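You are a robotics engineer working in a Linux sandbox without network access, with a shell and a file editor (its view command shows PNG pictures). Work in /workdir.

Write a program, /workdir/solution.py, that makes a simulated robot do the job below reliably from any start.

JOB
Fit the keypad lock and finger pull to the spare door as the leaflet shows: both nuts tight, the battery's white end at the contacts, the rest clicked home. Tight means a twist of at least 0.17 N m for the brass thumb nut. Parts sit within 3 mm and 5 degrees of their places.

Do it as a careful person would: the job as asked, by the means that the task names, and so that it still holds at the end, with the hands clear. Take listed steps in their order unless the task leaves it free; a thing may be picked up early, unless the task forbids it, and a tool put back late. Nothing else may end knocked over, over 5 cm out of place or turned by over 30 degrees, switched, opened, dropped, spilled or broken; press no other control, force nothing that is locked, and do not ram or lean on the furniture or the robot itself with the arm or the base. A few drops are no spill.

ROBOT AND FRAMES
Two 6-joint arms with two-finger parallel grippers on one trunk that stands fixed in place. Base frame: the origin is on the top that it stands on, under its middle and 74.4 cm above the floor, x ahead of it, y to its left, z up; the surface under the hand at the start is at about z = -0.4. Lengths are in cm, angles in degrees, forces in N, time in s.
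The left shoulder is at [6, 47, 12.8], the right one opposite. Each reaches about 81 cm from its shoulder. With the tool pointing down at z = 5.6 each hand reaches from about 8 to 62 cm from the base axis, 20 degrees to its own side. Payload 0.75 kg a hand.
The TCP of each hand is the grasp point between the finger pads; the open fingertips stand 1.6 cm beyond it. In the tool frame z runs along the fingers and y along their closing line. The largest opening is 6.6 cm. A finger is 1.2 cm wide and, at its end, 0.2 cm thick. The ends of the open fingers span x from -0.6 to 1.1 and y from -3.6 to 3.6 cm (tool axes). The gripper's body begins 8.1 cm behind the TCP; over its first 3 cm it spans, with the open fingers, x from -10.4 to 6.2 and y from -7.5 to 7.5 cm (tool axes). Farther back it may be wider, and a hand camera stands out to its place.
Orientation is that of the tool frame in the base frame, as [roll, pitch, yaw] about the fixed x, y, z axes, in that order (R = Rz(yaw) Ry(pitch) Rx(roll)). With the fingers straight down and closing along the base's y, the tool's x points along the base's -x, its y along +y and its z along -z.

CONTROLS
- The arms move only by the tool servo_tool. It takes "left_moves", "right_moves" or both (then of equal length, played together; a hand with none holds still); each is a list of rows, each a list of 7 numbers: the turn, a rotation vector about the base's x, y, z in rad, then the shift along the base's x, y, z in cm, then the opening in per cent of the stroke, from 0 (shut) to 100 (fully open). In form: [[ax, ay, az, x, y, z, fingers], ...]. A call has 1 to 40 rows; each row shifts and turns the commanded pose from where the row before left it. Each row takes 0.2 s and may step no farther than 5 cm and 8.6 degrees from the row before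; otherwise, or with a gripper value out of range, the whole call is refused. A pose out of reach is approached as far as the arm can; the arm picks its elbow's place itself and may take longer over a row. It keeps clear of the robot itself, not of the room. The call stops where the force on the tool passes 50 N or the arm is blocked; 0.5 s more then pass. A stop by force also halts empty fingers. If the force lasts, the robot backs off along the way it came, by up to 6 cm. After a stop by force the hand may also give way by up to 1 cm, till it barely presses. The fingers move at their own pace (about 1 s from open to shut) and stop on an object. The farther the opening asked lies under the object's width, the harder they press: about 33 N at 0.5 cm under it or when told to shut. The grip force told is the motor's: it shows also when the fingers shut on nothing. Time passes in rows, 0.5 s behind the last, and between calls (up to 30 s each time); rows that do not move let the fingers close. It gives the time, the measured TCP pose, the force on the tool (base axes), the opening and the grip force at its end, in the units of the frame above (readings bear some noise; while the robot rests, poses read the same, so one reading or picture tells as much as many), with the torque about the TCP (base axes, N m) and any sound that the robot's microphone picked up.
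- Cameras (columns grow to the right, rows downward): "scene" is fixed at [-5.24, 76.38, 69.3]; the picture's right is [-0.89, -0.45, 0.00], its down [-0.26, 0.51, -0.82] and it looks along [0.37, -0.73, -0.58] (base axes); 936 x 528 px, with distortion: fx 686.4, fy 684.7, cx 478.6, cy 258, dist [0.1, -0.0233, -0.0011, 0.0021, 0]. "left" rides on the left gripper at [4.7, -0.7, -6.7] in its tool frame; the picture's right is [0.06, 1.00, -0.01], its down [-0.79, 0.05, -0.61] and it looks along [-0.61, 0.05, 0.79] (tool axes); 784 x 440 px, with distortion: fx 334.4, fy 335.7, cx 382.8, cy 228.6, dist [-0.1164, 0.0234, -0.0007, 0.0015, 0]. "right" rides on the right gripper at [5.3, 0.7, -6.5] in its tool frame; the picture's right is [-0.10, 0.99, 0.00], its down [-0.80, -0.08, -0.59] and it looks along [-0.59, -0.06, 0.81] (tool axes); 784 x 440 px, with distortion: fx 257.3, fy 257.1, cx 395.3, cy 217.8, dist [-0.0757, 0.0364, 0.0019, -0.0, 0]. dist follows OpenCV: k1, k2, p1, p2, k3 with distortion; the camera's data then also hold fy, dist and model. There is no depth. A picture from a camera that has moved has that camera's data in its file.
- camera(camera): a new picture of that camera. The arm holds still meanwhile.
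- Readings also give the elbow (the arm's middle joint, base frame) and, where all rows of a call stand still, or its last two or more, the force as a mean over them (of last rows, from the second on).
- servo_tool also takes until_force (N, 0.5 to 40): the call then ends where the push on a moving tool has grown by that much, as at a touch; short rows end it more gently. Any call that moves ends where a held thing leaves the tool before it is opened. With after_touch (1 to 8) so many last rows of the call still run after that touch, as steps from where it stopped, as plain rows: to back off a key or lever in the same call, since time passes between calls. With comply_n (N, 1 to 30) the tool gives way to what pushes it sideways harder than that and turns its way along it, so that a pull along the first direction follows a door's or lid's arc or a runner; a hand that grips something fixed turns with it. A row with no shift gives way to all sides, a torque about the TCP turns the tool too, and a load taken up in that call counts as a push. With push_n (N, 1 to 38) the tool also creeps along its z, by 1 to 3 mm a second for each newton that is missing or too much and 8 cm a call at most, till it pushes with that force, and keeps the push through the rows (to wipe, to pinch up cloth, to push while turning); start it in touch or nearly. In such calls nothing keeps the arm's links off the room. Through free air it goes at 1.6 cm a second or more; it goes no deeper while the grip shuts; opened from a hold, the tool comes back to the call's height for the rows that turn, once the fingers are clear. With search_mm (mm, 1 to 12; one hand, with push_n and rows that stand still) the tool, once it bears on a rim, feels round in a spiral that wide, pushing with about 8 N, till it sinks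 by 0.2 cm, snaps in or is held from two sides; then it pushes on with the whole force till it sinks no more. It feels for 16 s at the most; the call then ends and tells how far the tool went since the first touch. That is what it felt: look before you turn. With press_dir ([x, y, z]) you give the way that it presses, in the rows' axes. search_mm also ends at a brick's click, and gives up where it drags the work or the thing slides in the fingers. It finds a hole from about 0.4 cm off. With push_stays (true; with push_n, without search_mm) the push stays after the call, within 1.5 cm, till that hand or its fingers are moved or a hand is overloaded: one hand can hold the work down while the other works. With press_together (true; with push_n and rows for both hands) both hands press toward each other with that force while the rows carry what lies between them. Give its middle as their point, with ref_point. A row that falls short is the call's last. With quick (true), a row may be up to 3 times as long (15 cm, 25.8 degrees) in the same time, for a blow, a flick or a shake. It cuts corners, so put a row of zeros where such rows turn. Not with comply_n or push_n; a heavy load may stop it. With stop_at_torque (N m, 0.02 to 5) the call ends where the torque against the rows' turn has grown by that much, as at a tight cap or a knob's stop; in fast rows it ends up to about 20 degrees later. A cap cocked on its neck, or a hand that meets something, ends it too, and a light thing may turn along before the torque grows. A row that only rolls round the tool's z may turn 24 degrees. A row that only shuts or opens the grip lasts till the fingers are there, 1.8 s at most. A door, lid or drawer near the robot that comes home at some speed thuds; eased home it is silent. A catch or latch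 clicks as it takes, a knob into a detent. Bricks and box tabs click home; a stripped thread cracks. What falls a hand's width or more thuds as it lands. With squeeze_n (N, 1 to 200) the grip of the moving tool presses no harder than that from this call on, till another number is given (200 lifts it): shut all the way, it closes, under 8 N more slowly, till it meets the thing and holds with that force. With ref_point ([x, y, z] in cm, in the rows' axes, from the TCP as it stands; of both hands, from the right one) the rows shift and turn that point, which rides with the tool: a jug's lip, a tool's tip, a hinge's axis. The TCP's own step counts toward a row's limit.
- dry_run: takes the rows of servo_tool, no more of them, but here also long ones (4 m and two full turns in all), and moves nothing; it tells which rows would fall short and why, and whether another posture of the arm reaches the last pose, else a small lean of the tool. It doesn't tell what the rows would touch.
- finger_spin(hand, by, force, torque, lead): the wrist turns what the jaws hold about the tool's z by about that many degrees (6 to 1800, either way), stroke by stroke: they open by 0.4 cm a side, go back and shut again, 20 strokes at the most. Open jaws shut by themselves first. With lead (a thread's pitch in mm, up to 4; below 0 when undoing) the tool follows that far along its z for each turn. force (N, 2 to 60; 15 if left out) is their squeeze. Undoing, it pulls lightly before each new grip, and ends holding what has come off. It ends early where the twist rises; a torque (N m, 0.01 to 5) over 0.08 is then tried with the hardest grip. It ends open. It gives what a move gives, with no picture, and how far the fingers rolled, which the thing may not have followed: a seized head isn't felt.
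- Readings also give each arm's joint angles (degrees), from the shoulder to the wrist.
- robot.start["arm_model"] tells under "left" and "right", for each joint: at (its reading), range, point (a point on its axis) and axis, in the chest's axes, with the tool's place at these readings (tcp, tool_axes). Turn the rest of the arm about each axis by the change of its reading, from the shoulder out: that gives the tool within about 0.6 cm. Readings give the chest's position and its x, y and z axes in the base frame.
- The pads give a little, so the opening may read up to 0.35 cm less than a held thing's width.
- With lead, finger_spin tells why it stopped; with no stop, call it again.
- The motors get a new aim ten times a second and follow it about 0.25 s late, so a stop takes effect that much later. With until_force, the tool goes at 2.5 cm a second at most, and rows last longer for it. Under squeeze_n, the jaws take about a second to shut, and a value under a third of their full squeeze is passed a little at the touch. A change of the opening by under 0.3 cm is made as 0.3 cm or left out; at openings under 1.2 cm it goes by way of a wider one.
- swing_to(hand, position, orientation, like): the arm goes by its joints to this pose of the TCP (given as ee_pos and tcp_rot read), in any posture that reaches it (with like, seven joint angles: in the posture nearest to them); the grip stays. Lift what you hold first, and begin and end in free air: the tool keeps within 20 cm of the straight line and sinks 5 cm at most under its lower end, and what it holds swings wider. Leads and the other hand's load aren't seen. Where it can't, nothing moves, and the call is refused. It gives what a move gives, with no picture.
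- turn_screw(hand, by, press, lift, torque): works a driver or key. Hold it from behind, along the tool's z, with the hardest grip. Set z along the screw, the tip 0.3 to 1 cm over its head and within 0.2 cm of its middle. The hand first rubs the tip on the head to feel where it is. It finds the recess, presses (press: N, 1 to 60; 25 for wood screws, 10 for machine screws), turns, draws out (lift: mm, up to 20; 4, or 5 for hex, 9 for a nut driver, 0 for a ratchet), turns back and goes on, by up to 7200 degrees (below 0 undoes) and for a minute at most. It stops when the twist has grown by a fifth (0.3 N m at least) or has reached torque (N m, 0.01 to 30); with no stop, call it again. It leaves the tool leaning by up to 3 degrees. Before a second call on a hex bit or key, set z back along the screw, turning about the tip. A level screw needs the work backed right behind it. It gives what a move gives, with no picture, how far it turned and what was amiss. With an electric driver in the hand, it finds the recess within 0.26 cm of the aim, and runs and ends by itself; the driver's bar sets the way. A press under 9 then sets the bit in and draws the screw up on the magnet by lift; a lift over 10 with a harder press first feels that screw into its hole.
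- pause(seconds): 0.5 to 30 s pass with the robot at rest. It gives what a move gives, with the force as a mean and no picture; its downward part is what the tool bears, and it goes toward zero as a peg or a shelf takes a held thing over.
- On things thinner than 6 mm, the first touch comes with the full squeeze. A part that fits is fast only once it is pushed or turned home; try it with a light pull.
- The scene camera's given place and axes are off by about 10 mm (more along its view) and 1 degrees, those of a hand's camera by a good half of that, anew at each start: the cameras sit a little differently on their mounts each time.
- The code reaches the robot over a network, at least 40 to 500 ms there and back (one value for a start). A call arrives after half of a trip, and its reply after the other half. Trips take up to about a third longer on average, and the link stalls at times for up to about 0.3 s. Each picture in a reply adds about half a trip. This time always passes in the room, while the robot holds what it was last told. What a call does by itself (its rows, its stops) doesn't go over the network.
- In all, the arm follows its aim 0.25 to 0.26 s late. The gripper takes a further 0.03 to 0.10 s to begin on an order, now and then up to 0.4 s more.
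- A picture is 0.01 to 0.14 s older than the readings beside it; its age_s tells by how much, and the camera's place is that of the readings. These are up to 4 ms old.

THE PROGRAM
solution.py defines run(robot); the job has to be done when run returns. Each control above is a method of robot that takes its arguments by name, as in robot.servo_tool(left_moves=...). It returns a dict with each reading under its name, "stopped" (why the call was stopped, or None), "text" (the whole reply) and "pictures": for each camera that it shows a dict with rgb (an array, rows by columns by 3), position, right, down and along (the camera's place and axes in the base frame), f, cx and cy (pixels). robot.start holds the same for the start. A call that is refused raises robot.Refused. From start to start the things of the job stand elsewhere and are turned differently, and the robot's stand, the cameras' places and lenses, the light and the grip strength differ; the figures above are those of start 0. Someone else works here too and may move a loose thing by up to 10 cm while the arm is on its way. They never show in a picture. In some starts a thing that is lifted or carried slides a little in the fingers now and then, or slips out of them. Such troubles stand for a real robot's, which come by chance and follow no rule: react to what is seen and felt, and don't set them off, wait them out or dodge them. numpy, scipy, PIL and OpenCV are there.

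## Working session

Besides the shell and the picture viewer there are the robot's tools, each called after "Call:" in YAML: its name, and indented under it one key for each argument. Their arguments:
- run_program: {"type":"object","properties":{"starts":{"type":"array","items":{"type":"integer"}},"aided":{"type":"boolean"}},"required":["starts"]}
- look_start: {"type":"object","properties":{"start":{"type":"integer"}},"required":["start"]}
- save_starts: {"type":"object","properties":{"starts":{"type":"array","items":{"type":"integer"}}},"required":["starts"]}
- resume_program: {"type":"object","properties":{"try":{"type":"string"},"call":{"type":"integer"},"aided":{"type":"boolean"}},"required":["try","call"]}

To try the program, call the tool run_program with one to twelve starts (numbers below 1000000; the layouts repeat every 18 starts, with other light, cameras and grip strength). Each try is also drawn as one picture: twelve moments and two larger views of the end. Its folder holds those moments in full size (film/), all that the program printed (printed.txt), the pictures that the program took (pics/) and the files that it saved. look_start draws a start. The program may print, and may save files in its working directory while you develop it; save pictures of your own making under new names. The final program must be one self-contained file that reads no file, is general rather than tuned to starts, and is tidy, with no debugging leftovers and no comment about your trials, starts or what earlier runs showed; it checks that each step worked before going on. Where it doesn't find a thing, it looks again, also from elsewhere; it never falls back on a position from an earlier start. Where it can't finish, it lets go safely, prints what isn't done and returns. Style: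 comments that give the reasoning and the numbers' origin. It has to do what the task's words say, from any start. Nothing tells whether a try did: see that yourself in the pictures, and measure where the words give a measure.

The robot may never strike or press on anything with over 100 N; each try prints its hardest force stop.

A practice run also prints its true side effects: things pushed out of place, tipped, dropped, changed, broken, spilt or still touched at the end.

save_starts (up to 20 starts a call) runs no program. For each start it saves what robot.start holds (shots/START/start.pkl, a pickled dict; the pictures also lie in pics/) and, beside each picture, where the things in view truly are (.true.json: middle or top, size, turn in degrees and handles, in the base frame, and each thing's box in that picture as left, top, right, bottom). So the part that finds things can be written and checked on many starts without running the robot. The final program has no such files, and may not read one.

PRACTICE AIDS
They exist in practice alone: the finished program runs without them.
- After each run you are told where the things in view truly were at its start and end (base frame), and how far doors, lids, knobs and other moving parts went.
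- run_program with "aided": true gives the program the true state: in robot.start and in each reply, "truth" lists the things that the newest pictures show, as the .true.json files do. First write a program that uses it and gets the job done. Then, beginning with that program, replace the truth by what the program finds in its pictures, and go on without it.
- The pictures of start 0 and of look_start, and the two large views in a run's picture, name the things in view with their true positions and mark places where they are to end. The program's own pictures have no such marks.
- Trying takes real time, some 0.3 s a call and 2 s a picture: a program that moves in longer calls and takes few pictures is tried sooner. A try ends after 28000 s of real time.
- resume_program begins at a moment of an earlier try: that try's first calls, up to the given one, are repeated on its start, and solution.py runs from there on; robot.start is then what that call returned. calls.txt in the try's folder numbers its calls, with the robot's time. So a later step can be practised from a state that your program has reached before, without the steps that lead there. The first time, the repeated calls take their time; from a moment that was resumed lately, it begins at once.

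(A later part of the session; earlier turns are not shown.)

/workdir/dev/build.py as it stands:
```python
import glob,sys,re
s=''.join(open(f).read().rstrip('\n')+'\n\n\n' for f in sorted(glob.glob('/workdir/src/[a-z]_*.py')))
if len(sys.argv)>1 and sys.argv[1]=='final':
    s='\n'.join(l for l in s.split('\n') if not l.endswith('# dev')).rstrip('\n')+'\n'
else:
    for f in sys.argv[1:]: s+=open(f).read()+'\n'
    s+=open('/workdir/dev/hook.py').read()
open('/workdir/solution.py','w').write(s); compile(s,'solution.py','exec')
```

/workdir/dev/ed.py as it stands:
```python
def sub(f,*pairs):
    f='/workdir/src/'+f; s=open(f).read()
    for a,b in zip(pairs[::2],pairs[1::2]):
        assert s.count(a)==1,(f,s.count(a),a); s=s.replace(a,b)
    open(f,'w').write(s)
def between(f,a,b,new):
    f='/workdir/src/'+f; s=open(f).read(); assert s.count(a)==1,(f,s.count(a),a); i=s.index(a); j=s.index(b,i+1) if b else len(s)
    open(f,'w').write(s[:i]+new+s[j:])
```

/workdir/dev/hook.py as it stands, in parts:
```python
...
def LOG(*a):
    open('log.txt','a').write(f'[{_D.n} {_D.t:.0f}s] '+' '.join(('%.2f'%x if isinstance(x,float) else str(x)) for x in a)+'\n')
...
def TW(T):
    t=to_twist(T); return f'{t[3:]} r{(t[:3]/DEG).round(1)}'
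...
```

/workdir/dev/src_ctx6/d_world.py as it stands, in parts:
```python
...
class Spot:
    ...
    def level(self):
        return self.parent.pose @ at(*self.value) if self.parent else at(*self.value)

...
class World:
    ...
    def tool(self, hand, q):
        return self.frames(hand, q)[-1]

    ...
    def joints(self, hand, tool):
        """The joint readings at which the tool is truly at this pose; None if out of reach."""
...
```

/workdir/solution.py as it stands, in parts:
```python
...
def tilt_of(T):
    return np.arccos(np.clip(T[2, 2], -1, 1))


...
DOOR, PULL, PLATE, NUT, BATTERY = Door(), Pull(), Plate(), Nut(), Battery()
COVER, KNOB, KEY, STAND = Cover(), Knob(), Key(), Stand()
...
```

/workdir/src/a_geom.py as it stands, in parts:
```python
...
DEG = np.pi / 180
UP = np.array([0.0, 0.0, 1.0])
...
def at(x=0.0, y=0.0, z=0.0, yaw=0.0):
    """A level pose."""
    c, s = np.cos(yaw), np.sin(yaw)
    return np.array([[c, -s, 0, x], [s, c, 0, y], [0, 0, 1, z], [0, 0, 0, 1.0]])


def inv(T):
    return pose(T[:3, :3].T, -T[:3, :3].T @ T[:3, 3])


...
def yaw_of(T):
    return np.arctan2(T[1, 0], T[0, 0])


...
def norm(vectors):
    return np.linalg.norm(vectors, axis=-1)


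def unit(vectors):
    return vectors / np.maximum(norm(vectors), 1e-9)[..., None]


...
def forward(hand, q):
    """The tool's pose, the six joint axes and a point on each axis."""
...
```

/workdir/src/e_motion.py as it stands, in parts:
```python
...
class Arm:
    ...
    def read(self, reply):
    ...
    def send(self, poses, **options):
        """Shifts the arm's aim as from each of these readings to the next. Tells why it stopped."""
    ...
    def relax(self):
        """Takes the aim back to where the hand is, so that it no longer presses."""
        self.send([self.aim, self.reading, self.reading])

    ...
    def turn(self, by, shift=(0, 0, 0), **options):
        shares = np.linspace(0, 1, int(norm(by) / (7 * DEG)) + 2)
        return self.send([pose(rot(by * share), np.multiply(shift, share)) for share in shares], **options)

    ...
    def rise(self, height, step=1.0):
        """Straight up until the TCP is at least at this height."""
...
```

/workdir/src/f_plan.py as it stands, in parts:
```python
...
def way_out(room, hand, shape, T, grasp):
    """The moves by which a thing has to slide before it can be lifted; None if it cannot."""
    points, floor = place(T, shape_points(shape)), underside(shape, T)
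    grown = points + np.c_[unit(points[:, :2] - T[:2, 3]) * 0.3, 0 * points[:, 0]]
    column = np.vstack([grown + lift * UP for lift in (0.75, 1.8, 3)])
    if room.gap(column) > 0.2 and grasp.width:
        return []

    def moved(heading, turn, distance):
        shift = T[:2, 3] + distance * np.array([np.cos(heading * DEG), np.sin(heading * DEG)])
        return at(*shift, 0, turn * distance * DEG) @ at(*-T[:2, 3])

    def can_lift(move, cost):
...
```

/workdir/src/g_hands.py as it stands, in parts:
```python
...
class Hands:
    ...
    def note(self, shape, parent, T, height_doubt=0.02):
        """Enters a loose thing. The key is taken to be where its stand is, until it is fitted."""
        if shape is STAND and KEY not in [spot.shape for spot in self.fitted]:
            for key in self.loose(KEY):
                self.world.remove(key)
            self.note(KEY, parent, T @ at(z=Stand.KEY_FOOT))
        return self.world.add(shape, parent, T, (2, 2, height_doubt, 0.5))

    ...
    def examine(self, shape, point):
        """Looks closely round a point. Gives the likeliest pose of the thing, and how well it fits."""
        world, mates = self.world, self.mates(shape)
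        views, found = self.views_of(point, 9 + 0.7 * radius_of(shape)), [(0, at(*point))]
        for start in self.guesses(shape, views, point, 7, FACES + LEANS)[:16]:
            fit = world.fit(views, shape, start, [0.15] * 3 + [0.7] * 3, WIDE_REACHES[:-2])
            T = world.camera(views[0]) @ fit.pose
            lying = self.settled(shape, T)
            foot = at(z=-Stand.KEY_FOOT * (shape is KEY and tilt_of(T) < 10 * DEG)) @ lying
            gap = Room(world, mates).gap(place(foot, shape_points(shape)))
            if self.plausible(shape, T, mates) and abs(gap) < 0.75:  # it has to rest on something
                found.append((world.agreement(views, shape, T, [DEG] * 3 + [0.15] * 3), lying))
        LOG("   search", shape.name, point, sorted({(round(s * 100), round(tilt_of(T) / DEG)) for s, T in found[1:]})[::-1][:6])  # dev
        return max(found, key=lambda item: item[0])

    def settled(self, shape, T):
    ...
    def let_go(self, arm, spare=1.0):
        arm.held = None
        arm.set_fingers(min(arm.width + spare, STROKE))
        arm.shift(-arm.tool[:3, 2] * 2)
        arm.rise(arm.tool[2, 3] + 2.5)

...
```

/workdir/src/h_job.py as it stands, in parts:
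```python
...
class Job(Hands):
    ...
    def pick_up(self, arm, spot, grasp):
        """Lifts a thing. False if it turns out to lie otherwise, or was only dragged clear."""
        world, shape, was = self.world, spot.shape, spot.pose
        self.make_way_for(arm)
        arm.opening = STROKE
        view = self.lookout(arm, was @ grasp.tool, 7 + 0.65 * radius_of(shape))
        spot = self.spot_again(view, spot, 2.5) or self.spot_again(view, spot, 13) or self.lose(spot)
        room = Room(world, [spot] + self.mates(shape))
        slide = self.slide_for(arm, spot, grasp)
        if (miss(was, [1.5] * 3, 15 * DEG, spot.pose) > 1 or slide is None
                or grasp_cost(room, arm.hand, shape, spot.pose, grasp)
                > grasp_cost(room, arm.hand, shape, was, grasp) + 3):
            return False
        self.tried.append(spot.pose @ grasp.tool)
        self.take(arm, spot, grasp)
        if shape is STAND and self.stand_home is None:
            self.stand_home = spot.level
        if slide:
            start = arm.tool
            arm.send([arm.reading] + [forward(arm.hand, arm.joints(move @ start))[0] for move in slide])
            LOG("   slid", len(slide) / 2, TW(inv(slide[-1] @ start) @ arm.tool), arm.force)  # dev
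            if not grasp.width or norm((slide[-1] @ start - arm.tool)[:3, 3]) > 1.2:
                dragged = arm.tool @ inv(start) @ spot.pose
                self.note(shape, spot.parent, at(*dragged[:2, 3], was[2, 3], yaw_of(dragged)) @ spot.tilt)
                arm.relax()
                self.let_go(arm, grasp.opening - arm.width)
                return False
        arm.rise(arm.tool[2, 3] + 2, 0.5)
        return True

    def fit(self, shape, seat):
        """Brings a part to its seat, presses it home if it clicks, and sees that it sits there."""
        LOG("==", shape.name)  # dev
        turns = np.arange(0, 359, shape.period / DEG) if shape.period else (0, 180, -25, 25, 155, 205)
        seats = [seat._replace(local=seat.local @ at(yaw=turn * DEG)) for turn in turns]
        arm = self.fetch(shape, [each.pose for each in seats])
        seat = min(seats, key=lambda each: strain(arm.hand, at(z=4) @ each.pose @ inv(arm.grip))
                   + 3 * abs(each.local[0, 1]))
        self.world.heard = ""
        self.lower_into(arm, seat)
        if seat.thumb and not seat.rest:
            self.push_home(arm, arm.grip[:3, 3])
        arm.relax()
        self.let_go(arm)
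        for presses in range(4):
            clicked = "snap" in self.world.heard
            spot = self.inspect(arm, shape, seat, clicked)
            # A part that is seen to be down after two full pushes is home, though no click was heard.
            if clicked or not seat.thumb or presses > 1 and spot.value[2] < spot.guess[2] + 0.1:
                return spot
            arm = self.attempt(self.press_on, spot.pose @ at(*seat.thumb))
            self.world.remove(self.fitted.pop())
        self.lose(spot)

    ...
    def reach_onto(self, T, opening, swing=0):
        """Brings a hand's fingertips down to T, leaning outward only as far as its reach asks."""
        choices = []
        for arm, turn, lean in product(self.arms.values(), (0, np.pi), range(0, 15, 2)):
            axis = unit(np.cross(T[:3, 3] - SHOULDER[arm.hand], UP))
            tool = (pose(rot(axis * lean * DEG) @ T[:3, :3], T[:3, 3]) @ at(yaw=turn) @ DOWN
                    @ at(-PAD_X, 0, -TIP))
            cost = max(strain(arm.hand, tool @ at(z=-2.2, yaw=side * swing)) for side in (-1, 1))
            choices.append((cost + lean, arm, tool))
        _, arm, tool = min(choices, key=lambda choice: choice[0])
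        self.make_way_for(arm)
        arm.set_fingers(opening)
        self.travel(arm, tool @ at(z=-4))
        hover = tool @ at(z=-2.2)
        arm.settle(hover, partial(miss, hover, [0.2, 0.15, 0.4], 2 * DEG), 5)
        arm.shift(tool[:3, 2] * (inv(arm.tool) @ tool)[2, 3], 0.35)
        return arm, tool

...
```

View /workdir/dev/m.jpg

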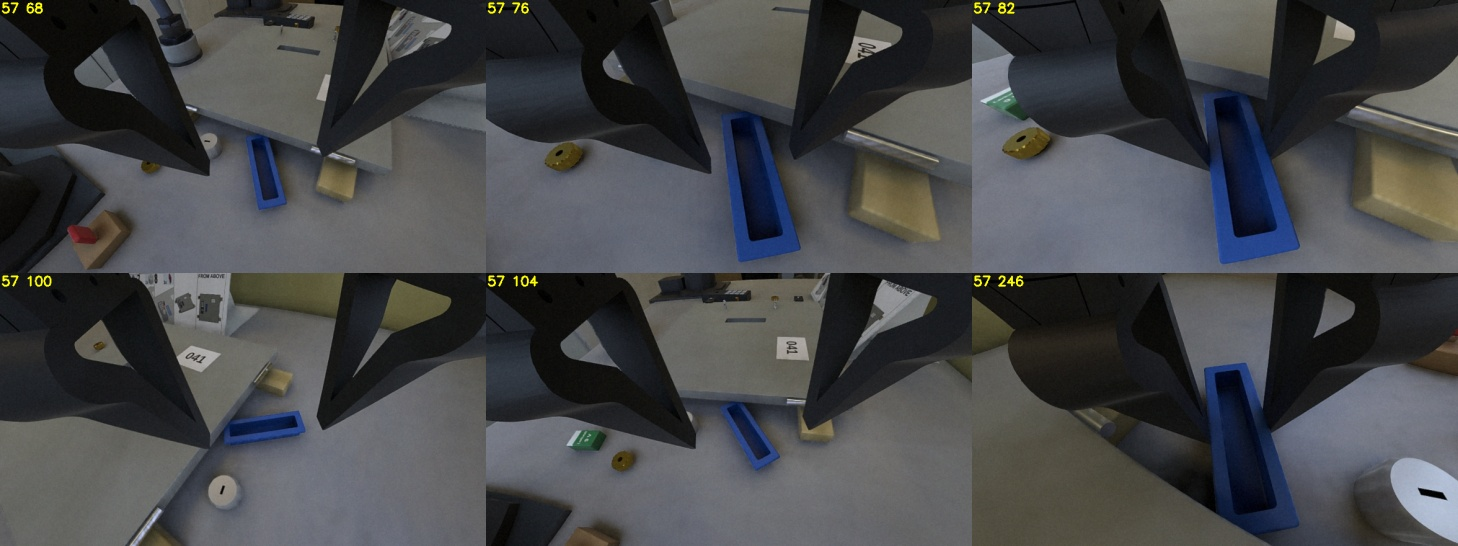

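```bash
cd /workdir && cat > dev/e1.py <<'E'
exec(open('/workdir/dev/ed.py').read())
sub('f_plan.py','for lift in (0.75, 1.8, 3)','for lift in (1.1, 2, 3)')
between('h_job.py','        if slide:\n            start = arm.tool','    def fit(self','''        if slide and not self.draw_out(arm, spot, grasp, slide):
            return False
        arm.rise(arm.tool[2, 3] + 2, 0.5)
        return True

    def draw_out(self, arm, spot, grasp, slide):
        """Slides a thing over the bench. It is let go again if it sticks, or is only dragged."""
        start = arm.tool
        arm.send([arm.reading] + [forward(arm.hand, arm.joints(move @ start))[0] for move in slide])
        for twist in (6, -12, 6):  # the pull fills the gap under the door and may be wedged there
            rest = (slide[-1] @ start - arm.tool)[:3, 3]
            if grasp.width and norm(rest) > 1.2 and norm(arm.force) < 28:
                arm.turn(UP * twist * DEG, 0.6 * unit(rest))
                LOG("   worked", rest, arm.force)  # dev
        LOG("   slid", len(slide) / 2, TW(inv(slide[-1] @ start) @ arm.tool), arm.force)  # dev
        if grasp.width and norm(arm.tool[:3, 3] - start[:3, 3]) > norm((slide[-1] @ start - start)[:3, 3]) - 1.2:
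            return True
        dragged = arm.tool @ inv(start) @ spot.level
        self.note(spot.shape, spot.parent, at(*dragged[:2, 3], spot.level[2, 3], yaw_of(dragged)) @ spot.tilt)
        arm.relax()
        self.let_go(arm, grasp.opening - arm.width)
        return False

''')
sub('h_job.py','''            choices.append((cost + lean, arm, tool))
''','''            # A sagging arm has less length than the model, and settling needs a little to spare.
            farther = at(*0.5 * np.cross(UP, axis)) @ tool @ at(z=-2.2)
            choices.append((cost + lean + 100 * (self.world.joints(arm.hand, farther) is None), arm, tool))
''')
E
python dev/e1.py; sed -n '/^class Spot/,/^class World/p' src/d_world.py; python - <<'E'
import numpy as np
d=np.array([1.,0,0]); UP=np.array([0,0,1.]); print(np.cross(UP,np.cross(d,UP)))
E
f(){ grep -a "SLIP\|!!\|search\|found\| put \|fetch\|hover\|again\|shut\|seated" runs/030_start$1/log.txt | grep -a -B$3 -A$4 -m1 "$2" | sed 's/ [0-9]*s\]/]/; s/  */ /g; s/\b0\././g' | cut -c1-120; echo; }; f 54 '!!' 4 4; f 61 SLIP 2 14; f 71 SLIP 2 22
```

```text
class Spot:
    """Where a shape stands: x, y, z and yaw on a parent spot, and how far each may be off."""

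    def __init__(self, shape, parent, guess, doubt):
        self.shape, self.parent = shape, parent
        self.guess, self.doubt = np.array(guess, float), np.array(doubt, float)
        self.value = self.guess.copy()
        self.tilt = np.eye(4)

    @property
    def level(self):
        return self.parent.pose @ at(*self.value) if self.parent else at(*self.value)

    @property
    def pose(self):
        return self.level @ self.tilt


class World:
[ 1.  0. -0.]
[697] seated battery .97 [ .05 -.04 .06 -.01] truth-est [-.88 .13 -.04] yaw 1.0 tilt 0
[698] fetch keypad cover left True [ 3.75 12.25 -.36] [-.35 . 2.78] r[-18.8 . 179. ]
[707] again keypad cover [(228, .92), (228, .92), (53, .21), (53, .22), (56, .23)]
[712] hover 21 .13 [ . .08 -. ] r[-.1 .1 2.4]
[712] !! the keypad cover is not under the hand
[717] fetch keypad cover left True [ 3.82 12.19 -.33] [-.06 . 2.93] r[ . -12. .]
[722] again keypad cover [(54, .22), (39, .21), (56, .25), (41, .22), (41, .18)]
[722] again keypad cover [(54, .22), (162, .82), (41, .26), (100, .52), (105, .47)]
[723] fetch keypad cover left True [ 6.05 18.55 -.37] [.15 . 2.78] r[. . .]

[689] hover 202 .99 [-.01 -. -.01] r[-.1 -.1 . ]
[693] shut 5.50 [-.03 .08 .08] r[-.1 .1 -.2] [-.17 -.33 2.65]
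[698] SLIP keypad cover 5.50 .00 [33.59 35.9 11.09]
[698] !! the keypad cover has slipped
[713] search keypad cover [33.59 35.9 -.08] [(100, 180), (97, 0), (96, 0), (64, 101), (62, 10), (47, 90)]
[713] found [34.03 35.89 2.77] truth-est [-.63 .31 -2.77] yaw -178.9 tilt 0
[714] fetch keypad cover left False [34.03 35.89 2.77] [ .15 -. -.08] r[180. -. .]
[718] again keypad cover [(112, .88), (112, .88), (28, .22), (44, .34), (34, .27)]
[722] hover 84 1.00 [ .04 -.01 -.04] r[-.1 -.1 .1]
[725] hover 86 1.00 [ .03 -.01 .01] r[ .1 -.1 . ]
[729] shut 5.50 [-.01 -.07 -.01] r[-. -.2 -.1] [-1.2 -.24 2.47]
[734] SLIP keypad cover 5.50 .00 [33.29 35.99 9.54]
[734] !! the keypad cover has slipped
[749] search keypad cover [33.29 35.99 -.09] [(91, 180), (91, 0), (69, 0), (67, 90), (66, 90), (56, 13)]
[749] found [32.3 37.18 2.77] truth-est [-.6 .32 -2.77] yaw .5 tilt 0
[750] fetch keypad cover left False [32.3 37.18 2.77] [ .15 . -.08] r[-180. . .]
[754] again keypad cover [(114, .89), (114, .89), (32, .25), (41, .32), (33, .3)]

[84] hover 160 1.00 [ . .03 -. ] r[-.1 . . ]
[88] shut 3.08 [ .09 -.3 .26] r[ .3 -. -.1] [-3.4 -1.65 2.26]
[112] SLIP finger pull 3.08 .00 [32.5 2.78 6.72]
[112] !! the finger pull has slipped
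[128] search finger pull [32.5 2.78 3.72] [(69, 180), (52, 173), (49, 59), (44, 35), (43, 15), (42, 35)]
[141] search finger pull [33.22 -1.58 5.72] [(73, 180), (53, 8), (51, 0), (27, 22), (21, 78), (20, 26)]
[141] found [33.13 -1.57 5.74] truth-est [-.33 3.67 -1.74] yaw -11.0 tilt 0
[142] fetch finger pull right False [33.13 -1.57 5.74] [-.52 -. -.03] r[169.1 -. -61.6]
[146] again finger pull [(127, .76), (126, .75), (22, .13), (29, .17), (23, .2)]
[152] hover 126 .89 [ .09 -.04 -.03] r[ .1 -.1 .2]
[155] hover 128 .91 [.02 . . ] r[ .2 -. . ]
[159] shut 3.08 [ .2 -.19 .02] r[ .4 .3 -.9] [-2.17 -4.18 1.47]
[176] put [ .14 -.04 -.2 ] r[ .4 -1.4 -.9] 85.15 [-.1 -3.6 12. ]
[195] search finger pull [22.07 .95 3.76] [(92, 72), (46, 52), (45, 180), (40, 41), (38, 41), (35, 23)]
[207] search finger pull [26.23 .59 4.89] [(94, 72), (94, 67), (45, 40), (44, 41), (43, 42), (41, 51)]
[207] found [26.21 .57 4.87] truth-est [ .09 .93 -1.57] yaw .3 tilt 72
[208] fetch finger pull left False [26.21 .57 4.87] [-.14 1.75 1.8 ] r[ .4 99.1 149.8]
[212] again finger pull [(198, .96), (197, .95), (30, .15), (35, .17), (30, .15)]
[216] hover 116 .58 [ .02 .04 -.04] r[ 1.4 -.1 .2]
[220] shut .59 [.03 .03 .31] r[-.3 -.1 .2] [ .01 -.88 1.27]
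[222] !! the finger pull was missed by the fingers
[239] search finger pull [26.26 .69 3.81] [(100, 0), (45, 15), (45, 14), (21, 13), (17, 0), (0, 95)]
[239] found [27.08 3.43 3.82] truth-est [-.18 .07 -.02] yaw -.2 tilt 0
[240] fetch finger pull left True [27.08 3.43 3.82] [.15 . 2.68] r[. . .]
[244] again finger pull [(160, 1.0), (160, 1.0), (29, .15), (13, .08), (20, .13)]
```

```bash
cd /workdir && grep -c "def draw_out" src/h_job.py && cat > dev/e1.py <<'E'
exec(open('/workdir/dev/ed.py').read())
sub('g_hands.py','''        return max(found, key=lambda item: item[0])
''','''        # Upside down, cover and battery are a bare outline, which fits the upright thing as well.
        credit = 0.1 if shape in (COVER, BATTERY) else 0.02
        return max(found, key=lambda item: item[0] + credit * (tilt_of(item[1]) < 30 * DEG))
''')
E
python dev/e1.py; sed -n '1,8p' src/c_vision.py; sed -n '/normals \*= np.sign(np.einsum/,/^class PlanView/p' src/c_vision.py; sed -n '1,94p' src/d_world.py; python dev/build.py final; awk 'length>105 {print NR": "$0}' solution.py
```

```text
1
# ------------------------------------------------------------------------------------------
# Pictures: seeking a shape by the directions of its edges, and fitting it to a part of a pixel.
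# ------------------------------------------------------------------------------------------

FAINT = 0.008  # the least edge, as a share of the picture's middle brightness for each pixel


class View:
        normals *= np.sign(np.einsum("ni,nij,nj->n", normals, slopes, rows[:, 6:9]))[:, None]
        offsets, strengths = self.edge_offsets(pixels, normals, tangents * rows[:, 10:11],
                                               rows[:, 9].astype(int), reach)
        slopes = np.einsum("ni,nij->nj", normals, slopes)
        # Besides the grain of each edge (0.4 px), a whole stretch may be off together: by blur
        # (0.2 px) and by rounded edges and the error of the size (0.015 cm). So most of what a
        # stretch has in common is taken out, and its direction keeps the full weight.
        bias = np.hypot(0.2, 0.015 * norm(slopes))
        weights = np.minimum(1, strengths / (4 * FAINT)) / 0.4**2
        weights /= 1 + offsets**2 / (bias**2 + (reach / 4)**2)
        table = np.c_[np.cross(rows[:, :3], slopes), slopes, offsets]
        mates = (stretch[:, None] == stretch) * (weights + 1e-9)
        total = mates.sum(1)
        table -= mates @ table * ((1 - (1 + total * bias**2)**-0.5) / total)[:, None]
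        table *= np.sqrt(weights)[:, None]
        return table, (strengths > 0) & (abs(offsets) < 0.3 + 2 * bias)


class Fit:
    """The pose, in a camera's frame, at which a shape's edges lie best on some pictures.

    shots: for each picture its view, that camera's frame as seen in it, and edges(eye). doubt: how
    far each part of the twist may be from the start. Afterwards root @ twist - target is the
    misfit, in sigmas, that the pictures alone give a pose near this one; share is the part of the
    edges in view that agree, and count their number.
    """

    def __init__(self, shots, start, doubt, reaches):
        self.pose = start
        prior = np.diag(1 / np.asarray(doubt, float))
        for reach in reaches:
            seen = [frame @ self.pose for _, frame, _ in shots]
            tables, agree = zip(*[view.equations(T, edges(inv(T)[:3, 3]), reach)
                                  for (view, _, edges), T in zip(shots, seen)])
            table = np.linalg.qr(np.vstack(tables + (np.zeros((7, 7)),)), mode="r")[:6]
            self.root = table[:, :6]
            pull_back = prior @ to_twist(inv(self.pose) @ start)
            step = np.linalg.lstsq(np.vstack([self.root, prior]), np.r_[table[:, 6], pull_back],
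                                   rcond=None)[0]
            self.pose = self.pose @ from_twist(step)
            self.target = table[:, 6] - self.root @ step
        agree = np.concatenate(agree)
        self.count, self.share = int(agree.sum()), float(agree.sum() / max(len(agree), 1))
        self.merit = self.count * self.share**3


def find_mount(views, stated):
    """The camera's pose on the tool, from the fingers: its stated place may be 2 cm off."""
    steps = np.arange(-3, 3.1, 0.2)
    shifts = np.stack(np.meshgrid(steps, steps, steps), -1).reshape(-1, 1, 3)
    scores = -0.5 * len(views) * norm(shifts[:, 0])
    for view in views:
        rows = finger_edges(view.width)[::2]
        grey = cv2.GaussianBlur(view.image.mean(2), (0, 0), 2)
        outward = unit(rows[:, 6:9]) * 0.2
        for sign in (1, -1):
            points = place(inv(stated), rows[:, :3] + sign * outward) - shifts @ stated[:3, :3]
            shade = cv2.remap(grey, view.project(points).astype(np.float32), None, cv2.INTER_LINEAR,
                              borderMode=cv2.BORDER_REPLICATE)
            scores = scores + sign * np.minimum(shade, 1).sum(1)
    start = inv(at(*shifts[scores.argmax(), 0]) @ stated)
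    shots = [(view, np.eye(4), lambda _, width=view.width: finger_edges(width)) for view in views]
    return Fit(shots, start, [0.4 * DEG] * 3 + [0.5] * 3, (16, 12, 12, 8, 8, 4, 3, 2, 2))


class PlanView:
# ------------------------------------------------------------------------------------------
# The world. The hands are not where the motors read them, by up to 6 degrees. But the error
# repeats: it is that of arms whose links are each set a little askew. So one least-squares fit
# to all pictures so far finds those errors together with the places of the things.
# ------------------------------------------------------------------------------------------

LINK_DOUBT = np.array([[0.5 * DEG] * 3 + [0.2] * 3] * 6 + [[0.3 * DEG] * 3 + [0.1] * 3])
LINK_DOUBT[range(1, 7), (2, 1, 1, 0, 1, 2)] = 3 * DEG  # about each joint's own axis
LINK_DOUBT = LINK_DOUBT.ravel()
VIEW_DOUBT = np.array([0.05 * DEG] * 3 + [0.015] * 3)  # what such a model leaves unexplained
NEAR_REACHES = (8, 6, 4, 3, 2, 2)  # how far, in pixels, edges are sought in each round of a fit
WIDE_REACHES = (16, 12, 12) + NEAR_REACHES


class Spot:
    """Where a shape stands: x, y, z and yaw on a parent spot, and how far each may be off."""

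    def __init__(self, shape, parent, guess, doubt):
        self.shape, self.parent = shape, parent
        self.guess, self.doubt = np.array(guess, float), np.array(doubt, float)
        self.value = self.guess.copy()
        self.tilt = np.eye(4)

    @property
    def level(self):
        return self.parent.pose @ at(*self.value) if self.parent else at(*self.value)

    @property
    def pose(self):
        return self.level @ self.tilt


class World:
    def __init__(self):
        self.mounts = {}
        self.errors = {hand: np.zeros(42) for hand in SIDE}
        self.bench = Spot(None, None, [0, 0, -0.4, 0], [1e-3, 1e-3, 1, 1e-5])
        self.door = None
        self.spots = [self.bench]  # all that ever were, for their pictures still tell of the arms
        self.present = []
        self.lost = {}  # the shapes that have to be sought, and where each was last
        self.heard = ""  # the sounds since this was last cleared
        self.sightings = []
        self.covariance = np.diag(self.doubts()**2)

    def doubts(self):
        return np.concatenate([LINK_DOUBT, LINK_DOUBT] + [spot.doubt for spot in self.spots])

    def add(self, shape, parent, T, doubt=(2, 2, 0.02, 0.5)):
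        local = inv(parent.pose) @ T
        doubt = [*doubt[:3], doubt[3] if shape.period else 1e-4]
        spot = Spot(shape, parent, [*local[:3, 3], yaw_of(local)], doubt)
        spot.tilt = inv(spot.level) @ T
        self.spots.append(spot)
        self.present.append(spot)
        self.covariance = block_diag(self.covariance, np.diag(spot.doubt**2))
        return spot

    def remove(self, spot):
        self.present = [other for other in self.present if other is not spot]

    def frames(self, hand, q):
        """The true frames of the arm's foot and six links; the last is the tool's."""
        side = SIDE[hand]
        links = [at(*SHOULDER[hand]), at(yaw=-side * q[0]), pose(rot([0, q[1], 0]), 0),
                 pose(rot([0, q[2] - np.pi / 2, 0]), UPPER_ARM),
                 pose(rot([-side * q[3], 0, 0]), [FOREARM, 0, 0]), pose(rot([0, q[4], 0]), 0),
                 pose(rot([-side * q[5], 0, 0]) @ FLANGE_TO_TOOL, [HAND, 0, 0])]
        errors = self.errors[hand].reshape(7, 6)
        return list(accumulate((link @ from_twist(e) for link, e in zip(links, errors)), np.matmul))

    def tool(self, hand, q):
        return self.frames(hand, q)[-1]

    def camera(self, view):
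        return self.tool(view.hand, view.joints) @ self.mounts[view.hand]

    def joints(self, hand, tool):
        """The joint readings at which the tool is truly at this pose; None if out of reach."""
        nominal = tool
        for _ in range(2):
            q = inverse(hand, nominal)
            if q is None:
                return None
            nominal = tool @ inv(self.tool(hand, q)) @ nominal
        for _ in range(4):
            miss = to_twist(inv(self.tool(hand, q)) @ tool)
            q = q + np.clip(np.linalg.lstsq(jacobian(hand, q), miss, rcond=1e-4)[0], -0.2, 0.2)
        return q if norm(miss[3:]) < 0.1 and all(q > JOINT_LOW) and all(q < JOINT_HIGH) else None

    def slopes(self, hand, frames, spot):
        """How the spot's pose, as that hand's camera sees it, changes with all the unknowns."""
        out = np.zeros((6, len(self.covariance)))
        back = inv(spot.pose)
379:                          for half, low, high in ((0.41, 0, 1.1), (0.62, 1.1, 1.5)) for x in (-half, half)])
844:         views = [view for view in views if view.shows(view.project(place(inv(self.camera(view)), T[:3, 3])))]
1075:         return self.send([pose(rot(by * share), np.multiply(shift, share)) for share in shares], **options)
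1162:                       for x in (low, (low + high) / 2, high) for y in (thick, thick / 4)] + [BODY_POINTS])
1233:                   cost < MOVE_ONLY and abs(lean) <= (12 if shape is KEY else 24), cost + abs(lean) / 5 + narrow**2)
1262:         out += [Grasp(inv(T) @ frame @ holding(x, y, tips, turn, lean), width, min(width + spare, STROKE),
1336:             for gap, way in sorted(((room.gap(place(moves[way], column)), way) for way in ways), reverse=True):
1392:         for stops, height in product(([goal], [inward, goal]), np.arange(lowest, max(lowest, 20) + 1, 1.5)):
1440:                 rated = [(support, world.agreement(views, shape, T, rough(T)), T) for support, T in batch]
1441:                 _, share, T = max(rated, key=lambda item: item[0] * (item[1] - 0.5), default=(0, 0, None))
1488:                       abs((arm.tool @ taken)[:3, :3].T) @ ([0.05, 0.05, 0.08] if fresh else [0.02, 0.02, 0.2])]
1498:             fit = self.world.fit([view], arm.held, arm.tool @ arm.grip, [0.07] * 3 + [0.15] * 3, WIDE_REACHES, arm.held)
1546:         beyond = float(max(abs(place(inv(door), point)[:2] - Door.leaf.mean(0)) - np.ptp(Door.leaf, axis=0) / 2))
1549:                           if spot.shape in (PLATE, COVER) and norm(spot.pose[:2, 3] - point[:2]) < radius + 8][-1:]
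1632:                 ((0, 1.3), (3, 0.7)), (0, 30, -30, 60, -60, 120, -120, 180), (0, 10, 20, 30), (0.45, 0.2, 0)):
1811:                 cost += 3 * sum(miss(T, [1] * 3, 10 * DEG, spot.pose @ grasp.tool) < 1 for T in self.tried)
1901:         if grasp.width and norm(arm.tool[:3, 3] - start[:3, 3]) > norm((slide[-1] @ start - start)[:3, 3]) - 1.2:
1904:         self.note(spot.shape, spot.parent, at(*dragged[:2, 3], spot.level[2, 3], yaw_of(dragged)) @ spot.tilt)
1971:                 arm.grip, arm.first_grip, deep = mend @ arm.grip, mend @ arm.first_grip, seat.mouth - 0.24
1996:             choices.append((cost + lean + 100 * (self.world.joints(arm.hand, farther) is None), arm, tool))
2016:         spot = world.add(shape, seat.parent, seat.pose @ at(z=0.6 * (shape is NUT)), (0.1, 0.1, 0.2, 0.03))
2031:         arm, tool = self.reach_onto(nut.parent.pose @ at(*nut.value[:2], Plate.TOP + 0.65), opening, SWING)
2118:     print("Not done: " + ", ".join(STEPS[done:]) + "." if STEPS[done:] else "The lock and the pull are fitted.")
```

```bash
cd /workdir && ls && ls src dev && wc -l src/* && python dev/build.py final && awk 'length>105 {print FILENAME": "FNR": "length}' src/*.py
```

```text
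dev
pics
runs
shots
solution.py
src
start0
dev:
all_left0.png
all_left1.png
all_right0.png
all_right1.png
all_scene0.png
all_scene1.png
build.py
cache
cache.py
cal.pkl
calls.py
course.py
dims.py
dims2.py
downs.py
drop.py
e1.py
e2.py
e3.py
e4.py
e5.py
ed.py
held.py
hook.py
k1.py
k2.py
kin0.py
layouts.py
lg.sh
lib.py
m.jpg
m.png
m0.jpg
m1.jpg
m2.jpg
m3.jpg
meas.py
mont.py
ov.py
pic.py
pics.py
slips.py
src_ctx3
src_ctx4
src_ctx5
src_ctx6
t1.py
t10.py
t11.py
t12.py
t13.py
t14.py
t15.py
t16.py
t17.py
t18.py
t19.py
t2.py
t20.py
t21.py
t3.py
t30.py
t31.py
t32.py
t33.py
t34.py
t35.py
t36.py
t4.py
t5.py
t6.py
t7.py
t8.py
t9.py
x0.py

src:
a_geom.py
b_shapes.py
c_vision.py
d_world.py
e_motion.py
f_plan.py
g_hands.py
h_job.py
   151 src/a_geom.py
   308 src/b_shapes.py
   222 src/c_vision.py
   230 src/d_world.py
   231 src/e_motion.py
   200 src/f_plan.py
   415 src/g_hands.py
   391 src/h_job.py
  2148 total
src/b_shapes.py: 228: 107
src/d_world.py: 163: 109
src/e_motion.py: 101: 110
src/e_motion.py: 165: 107
src/f_plan.py: 23: 106
src/f_plan.py: 94: 115
src/f_plan.py: 123: 106
src/f_plan.py: 197: 111
src/g_hands.py: 52: 108
src/g_hands.py: 102: 106
src/g_hands.py: 103: 106
src/g_hands.py: 139: 110
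src/g_hands.py: 153: 111
src/g_hands.py: 163: 120
src/g_hands.py: 166: 107
src/g_hands.py: 213: 113
src/g_hands.py: 216: 115
src/g_hands.py: 253: 135
src/g_hands.py: 301: 110
src/g_hands.py: 334: 108
src/h_job.py: 71: 107
src/h_job.py: 125: 110
src/h_job.py: 164: 113
src/h_job.py: 167: 110
src/h_job.py: 218: 124
src/h_job.py: 237: 106
src/h_job.py: 264: 107
src/h_job.py: 284: 107
src/h_job.py: 300: 107
src/h_job.py: 318: 132
src/h_job.py: 391: 112
```

```bash
cd /workdir && cat dev/build.py && cat dev/ed.py && cat src/a_geom.py
```

```text
import glob,sys,re
s=''.join(open(f).read().rstrip('\n')+'\n\n\n' for f in sorted(glob.glob('/workdir/src/[a-z]_*.py')))
if len(sys.argv)>1 and sys.argv[1]=='final':
    s='\n'.join(l for l in s.split('\n') if not l.endswith('# dev')).rstrip('\n')+'\n'
else:
    for f in sys.argv[1:]: s+=open(f).read()+'\n'
    s+=open('/workdir/dev/hook.py').read()
open('/workdir/solution.py','w').write(s); compile(s,'solution.py','exec')
def sub(f,*pairs):
    f='/workdir/src/'+f; s=open(f).read()
    for a,b in zip(pairs[::2],pairs[1::2]):
        assert s.count(a)==1,(f,s.count(a),a); s=s.replace(a,b)
    open(f,'w').write(s)
def between(f,a,b,new):
    f='/workdir/src/'+f; s=open(f).read(); assert s.count(a)==1,(f,s.count(a),a); i=s.index(a); j=s.index(b,i+1) if b else len(s)
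    open(f,'w').write(s[:i]+new+s[j:])
import re
from contextlib import suppress
from functools import lru_cache, partial
from itertools import accumulate, product
from typing import NamedTuple

import cv2
import numpy as np
from scipy.linalg import block_diag
from scipy.ndimage import gaussian_filter1d
from scipy.spatial.transform import Rotation

# ------------------------------------------------------------------------------------------
# Poses: 4 x 4 matrices in cm. A small change of pose is a twist (turn in rad, shift in cm).
# ------------------------------------------------------------------------------------------

DEG = np.pi / 180
UP = np.array([0.0, 0.0, 1.0])


def rot(vector):
    return cv2.Rodrigues(np.asarray(vector, float))[0]


def rotvec(matrix):
    return Rotation.from_matrix(matrix).as_rotvec()


def pose(rotation, position):
    out = np.eye(4)
    out[:3, :3], out[:3, 3] = rotation, position
    return out


def at(x=0.0, y=0.0, z=0.0, yaw=0.0):
    """A level pose."""
    c, s = np.cos(yaw), np.sin(yaw)
    return np.array([[c, -s, 0, x], [s, c, 0, y], [0, 0, 1, z], [0, 0, 0, 1.0]])


def inv(T):
    return pose(T[:3, :3].T, -T[:3, :3].T @ T[:3, 3])


def place(T, points):
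    return np.asarray(points) @ T[:3, :3].T + T[:3, 3]


def yaw_of(T):
    return np.arctan2(T[1, 0], T[0, 0])


def tilt_of(T):
    return np.arccos(np.clip(T[2, 2], -1, 1))


def levelled(T):
    return at(*T[:3, 3], yaw_of(T))


def wrap(angle, period=2 * np.pi):
    return (angle + period / 2) % period - period / 2


def from_twist(twist):
    return pose(rot(twist[:3]), twist[3:6])


def to_twist(T):
    return np.r_[rotvec(T[:3, :3]), T[:3, 3]]


def adjoint(T):
    """Takes a twist given in the frame T into the frame that T is given in."""
    out = np.zeros((6, 6))
    out[:3, :3] = out[3:, 3:] = T[:3, :3]
    x, y, z = T[:3, 3]
    out[3:, :3] = np.array([[0, -z, y], [z, 0, -x], [-y, x, 0]]) @ T[:3, :3]
    return out


def norm(vectors):
    return np.linalg.norm(vectors, axis=-1)


def unit(vectors):
    return vectors / np.maximum(norm(vectors), 1e-9)[..., None]


# ------------------------------------------------------------------------------------------
# The arm. The lengths are those of robot.start["arm_model"], with its fixed third joint left
# out: waist, shoulder, elbow, forearm roll, wrist pitch, wrist roll.
# ------------------------------------------------------------------------------------------

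SIDE = {"left": 1, "right": -1}
SHOULDER = {hand: np.array([6.0, 47.0 * side, 12.8]) for hand, side in SIDE.items()}
UPPER_ARM = np.array([5.955, 0.0, 30.0])
FOREARM, HAND = 30.0, 19.97
ARM_LENGTH = np.linalg.norm(UPPER_ARM) + FOREARM
JOINT_LOW = np.array([-175, -104, 2, -175, -105, -175]) * DEG
JOINT_HIGH = np.array([175, 70, 178, 175, 126, 175]) * DEG
FLANGE_TO_TOOL = np.array([[0, 0, 1], [0, 1, 0], [-1, 0, 0.0]])
DOWN = pose(np.diag([-1.0, 1, -1]), [0, 0, 0])  # fingers down, the camera looking along +x


def forward(hand, q):
    """The tool's pose, the six joint axes and a point on each axis."""
    side = SIDE[hand]
    waist = rot([0, 0, -side * q[0]])
    upper = waist @ rot([0, q[1], 0])
    fore = upper @ rot([0, q[2] - np.pi / 2, 0]) @ rot([-side * q[3], 0, 0])
    flange = fore @ rot([0, q[4], 0]) @ rot([-side * q[5], 0, 0])
    shoulder = SHOULDER[hand]
    elbow = shoulder + upper @ UPPER_ARM
    wrist = elbow + FOREARM * fore[:, 0]
    axes = np.array([-side * UP, waist[:, 1], waist[:, 1],
                     -side * fore[:, 0], fore[:, 1], -side * flange[:, 0]])
    points = np.array([shoulder, shoulder, elbow, wrist, wrist, wrist])
    return pose(flange @ FLANGE_TO_TOOL, wrist + HAND * flange[:, 0]), axes, points


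def jacobian(hand, q):
    """The tool's twist, in its own frame, for a turn of each joint."""
    tool, axes, points = forward(hand, q)
    R = tool[:3, :3]
    return np.hstack([axes @ R, np.cross(axes, tool[:3, 3] - points) @ R]).T


def length_left(hand, tool):
    """How much farther the arm could stretch than it does for this pose."""
    return ARM_LENGTH - norm(place(tool, [0, 0, -HAND]) - SHOULDER[hand])


def inverse(hand, tool):
    """Joint angles with the elbow up and the wrist bent down; None beyond the arm's length."""
    side = SIDE[hand]
    reach = tool[:3, 3] - HAND * tool[:3, 2] - SHOULDER[hand]
    upper, span = norm(UPPER_ARM), norm(reach)
    if not 1.0 < span < ARM_LENGTH:
        return None
    heading = np.arctan2(reach[1], reach[0])
    crook = np.arctan2(UPPER_ARM[0], UPPER_ARM[2])
    shoulder = (np.arctan2(norm(reach[:2]), reach[2]) - crook
                - np.arccos((upper**2 + span**2 - FOREARM**2) / (2 * upper * span)))
    elbow = np.pi + crook - np.arccos((upper**2 + FOREARM**2 - span**2) / (2 * upper * FOREARM))
    fore = rot([0, 0, heading]) @ rot([0, shoulder + elbow - np.pi / 2, 0])
    M = fore.T @ tool[:3, :3] @ FLANGE_TO_TOOL.T
    return np.array([-side * heading, shoulder, elbow, -side * np.arctan2(M[1, 0], -M[2, 0]),
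                     np.arccos(np.clip(M[0, 0], -1, 1)), -side * np.arctan2(M[0, 1], M[0, 2])])
```

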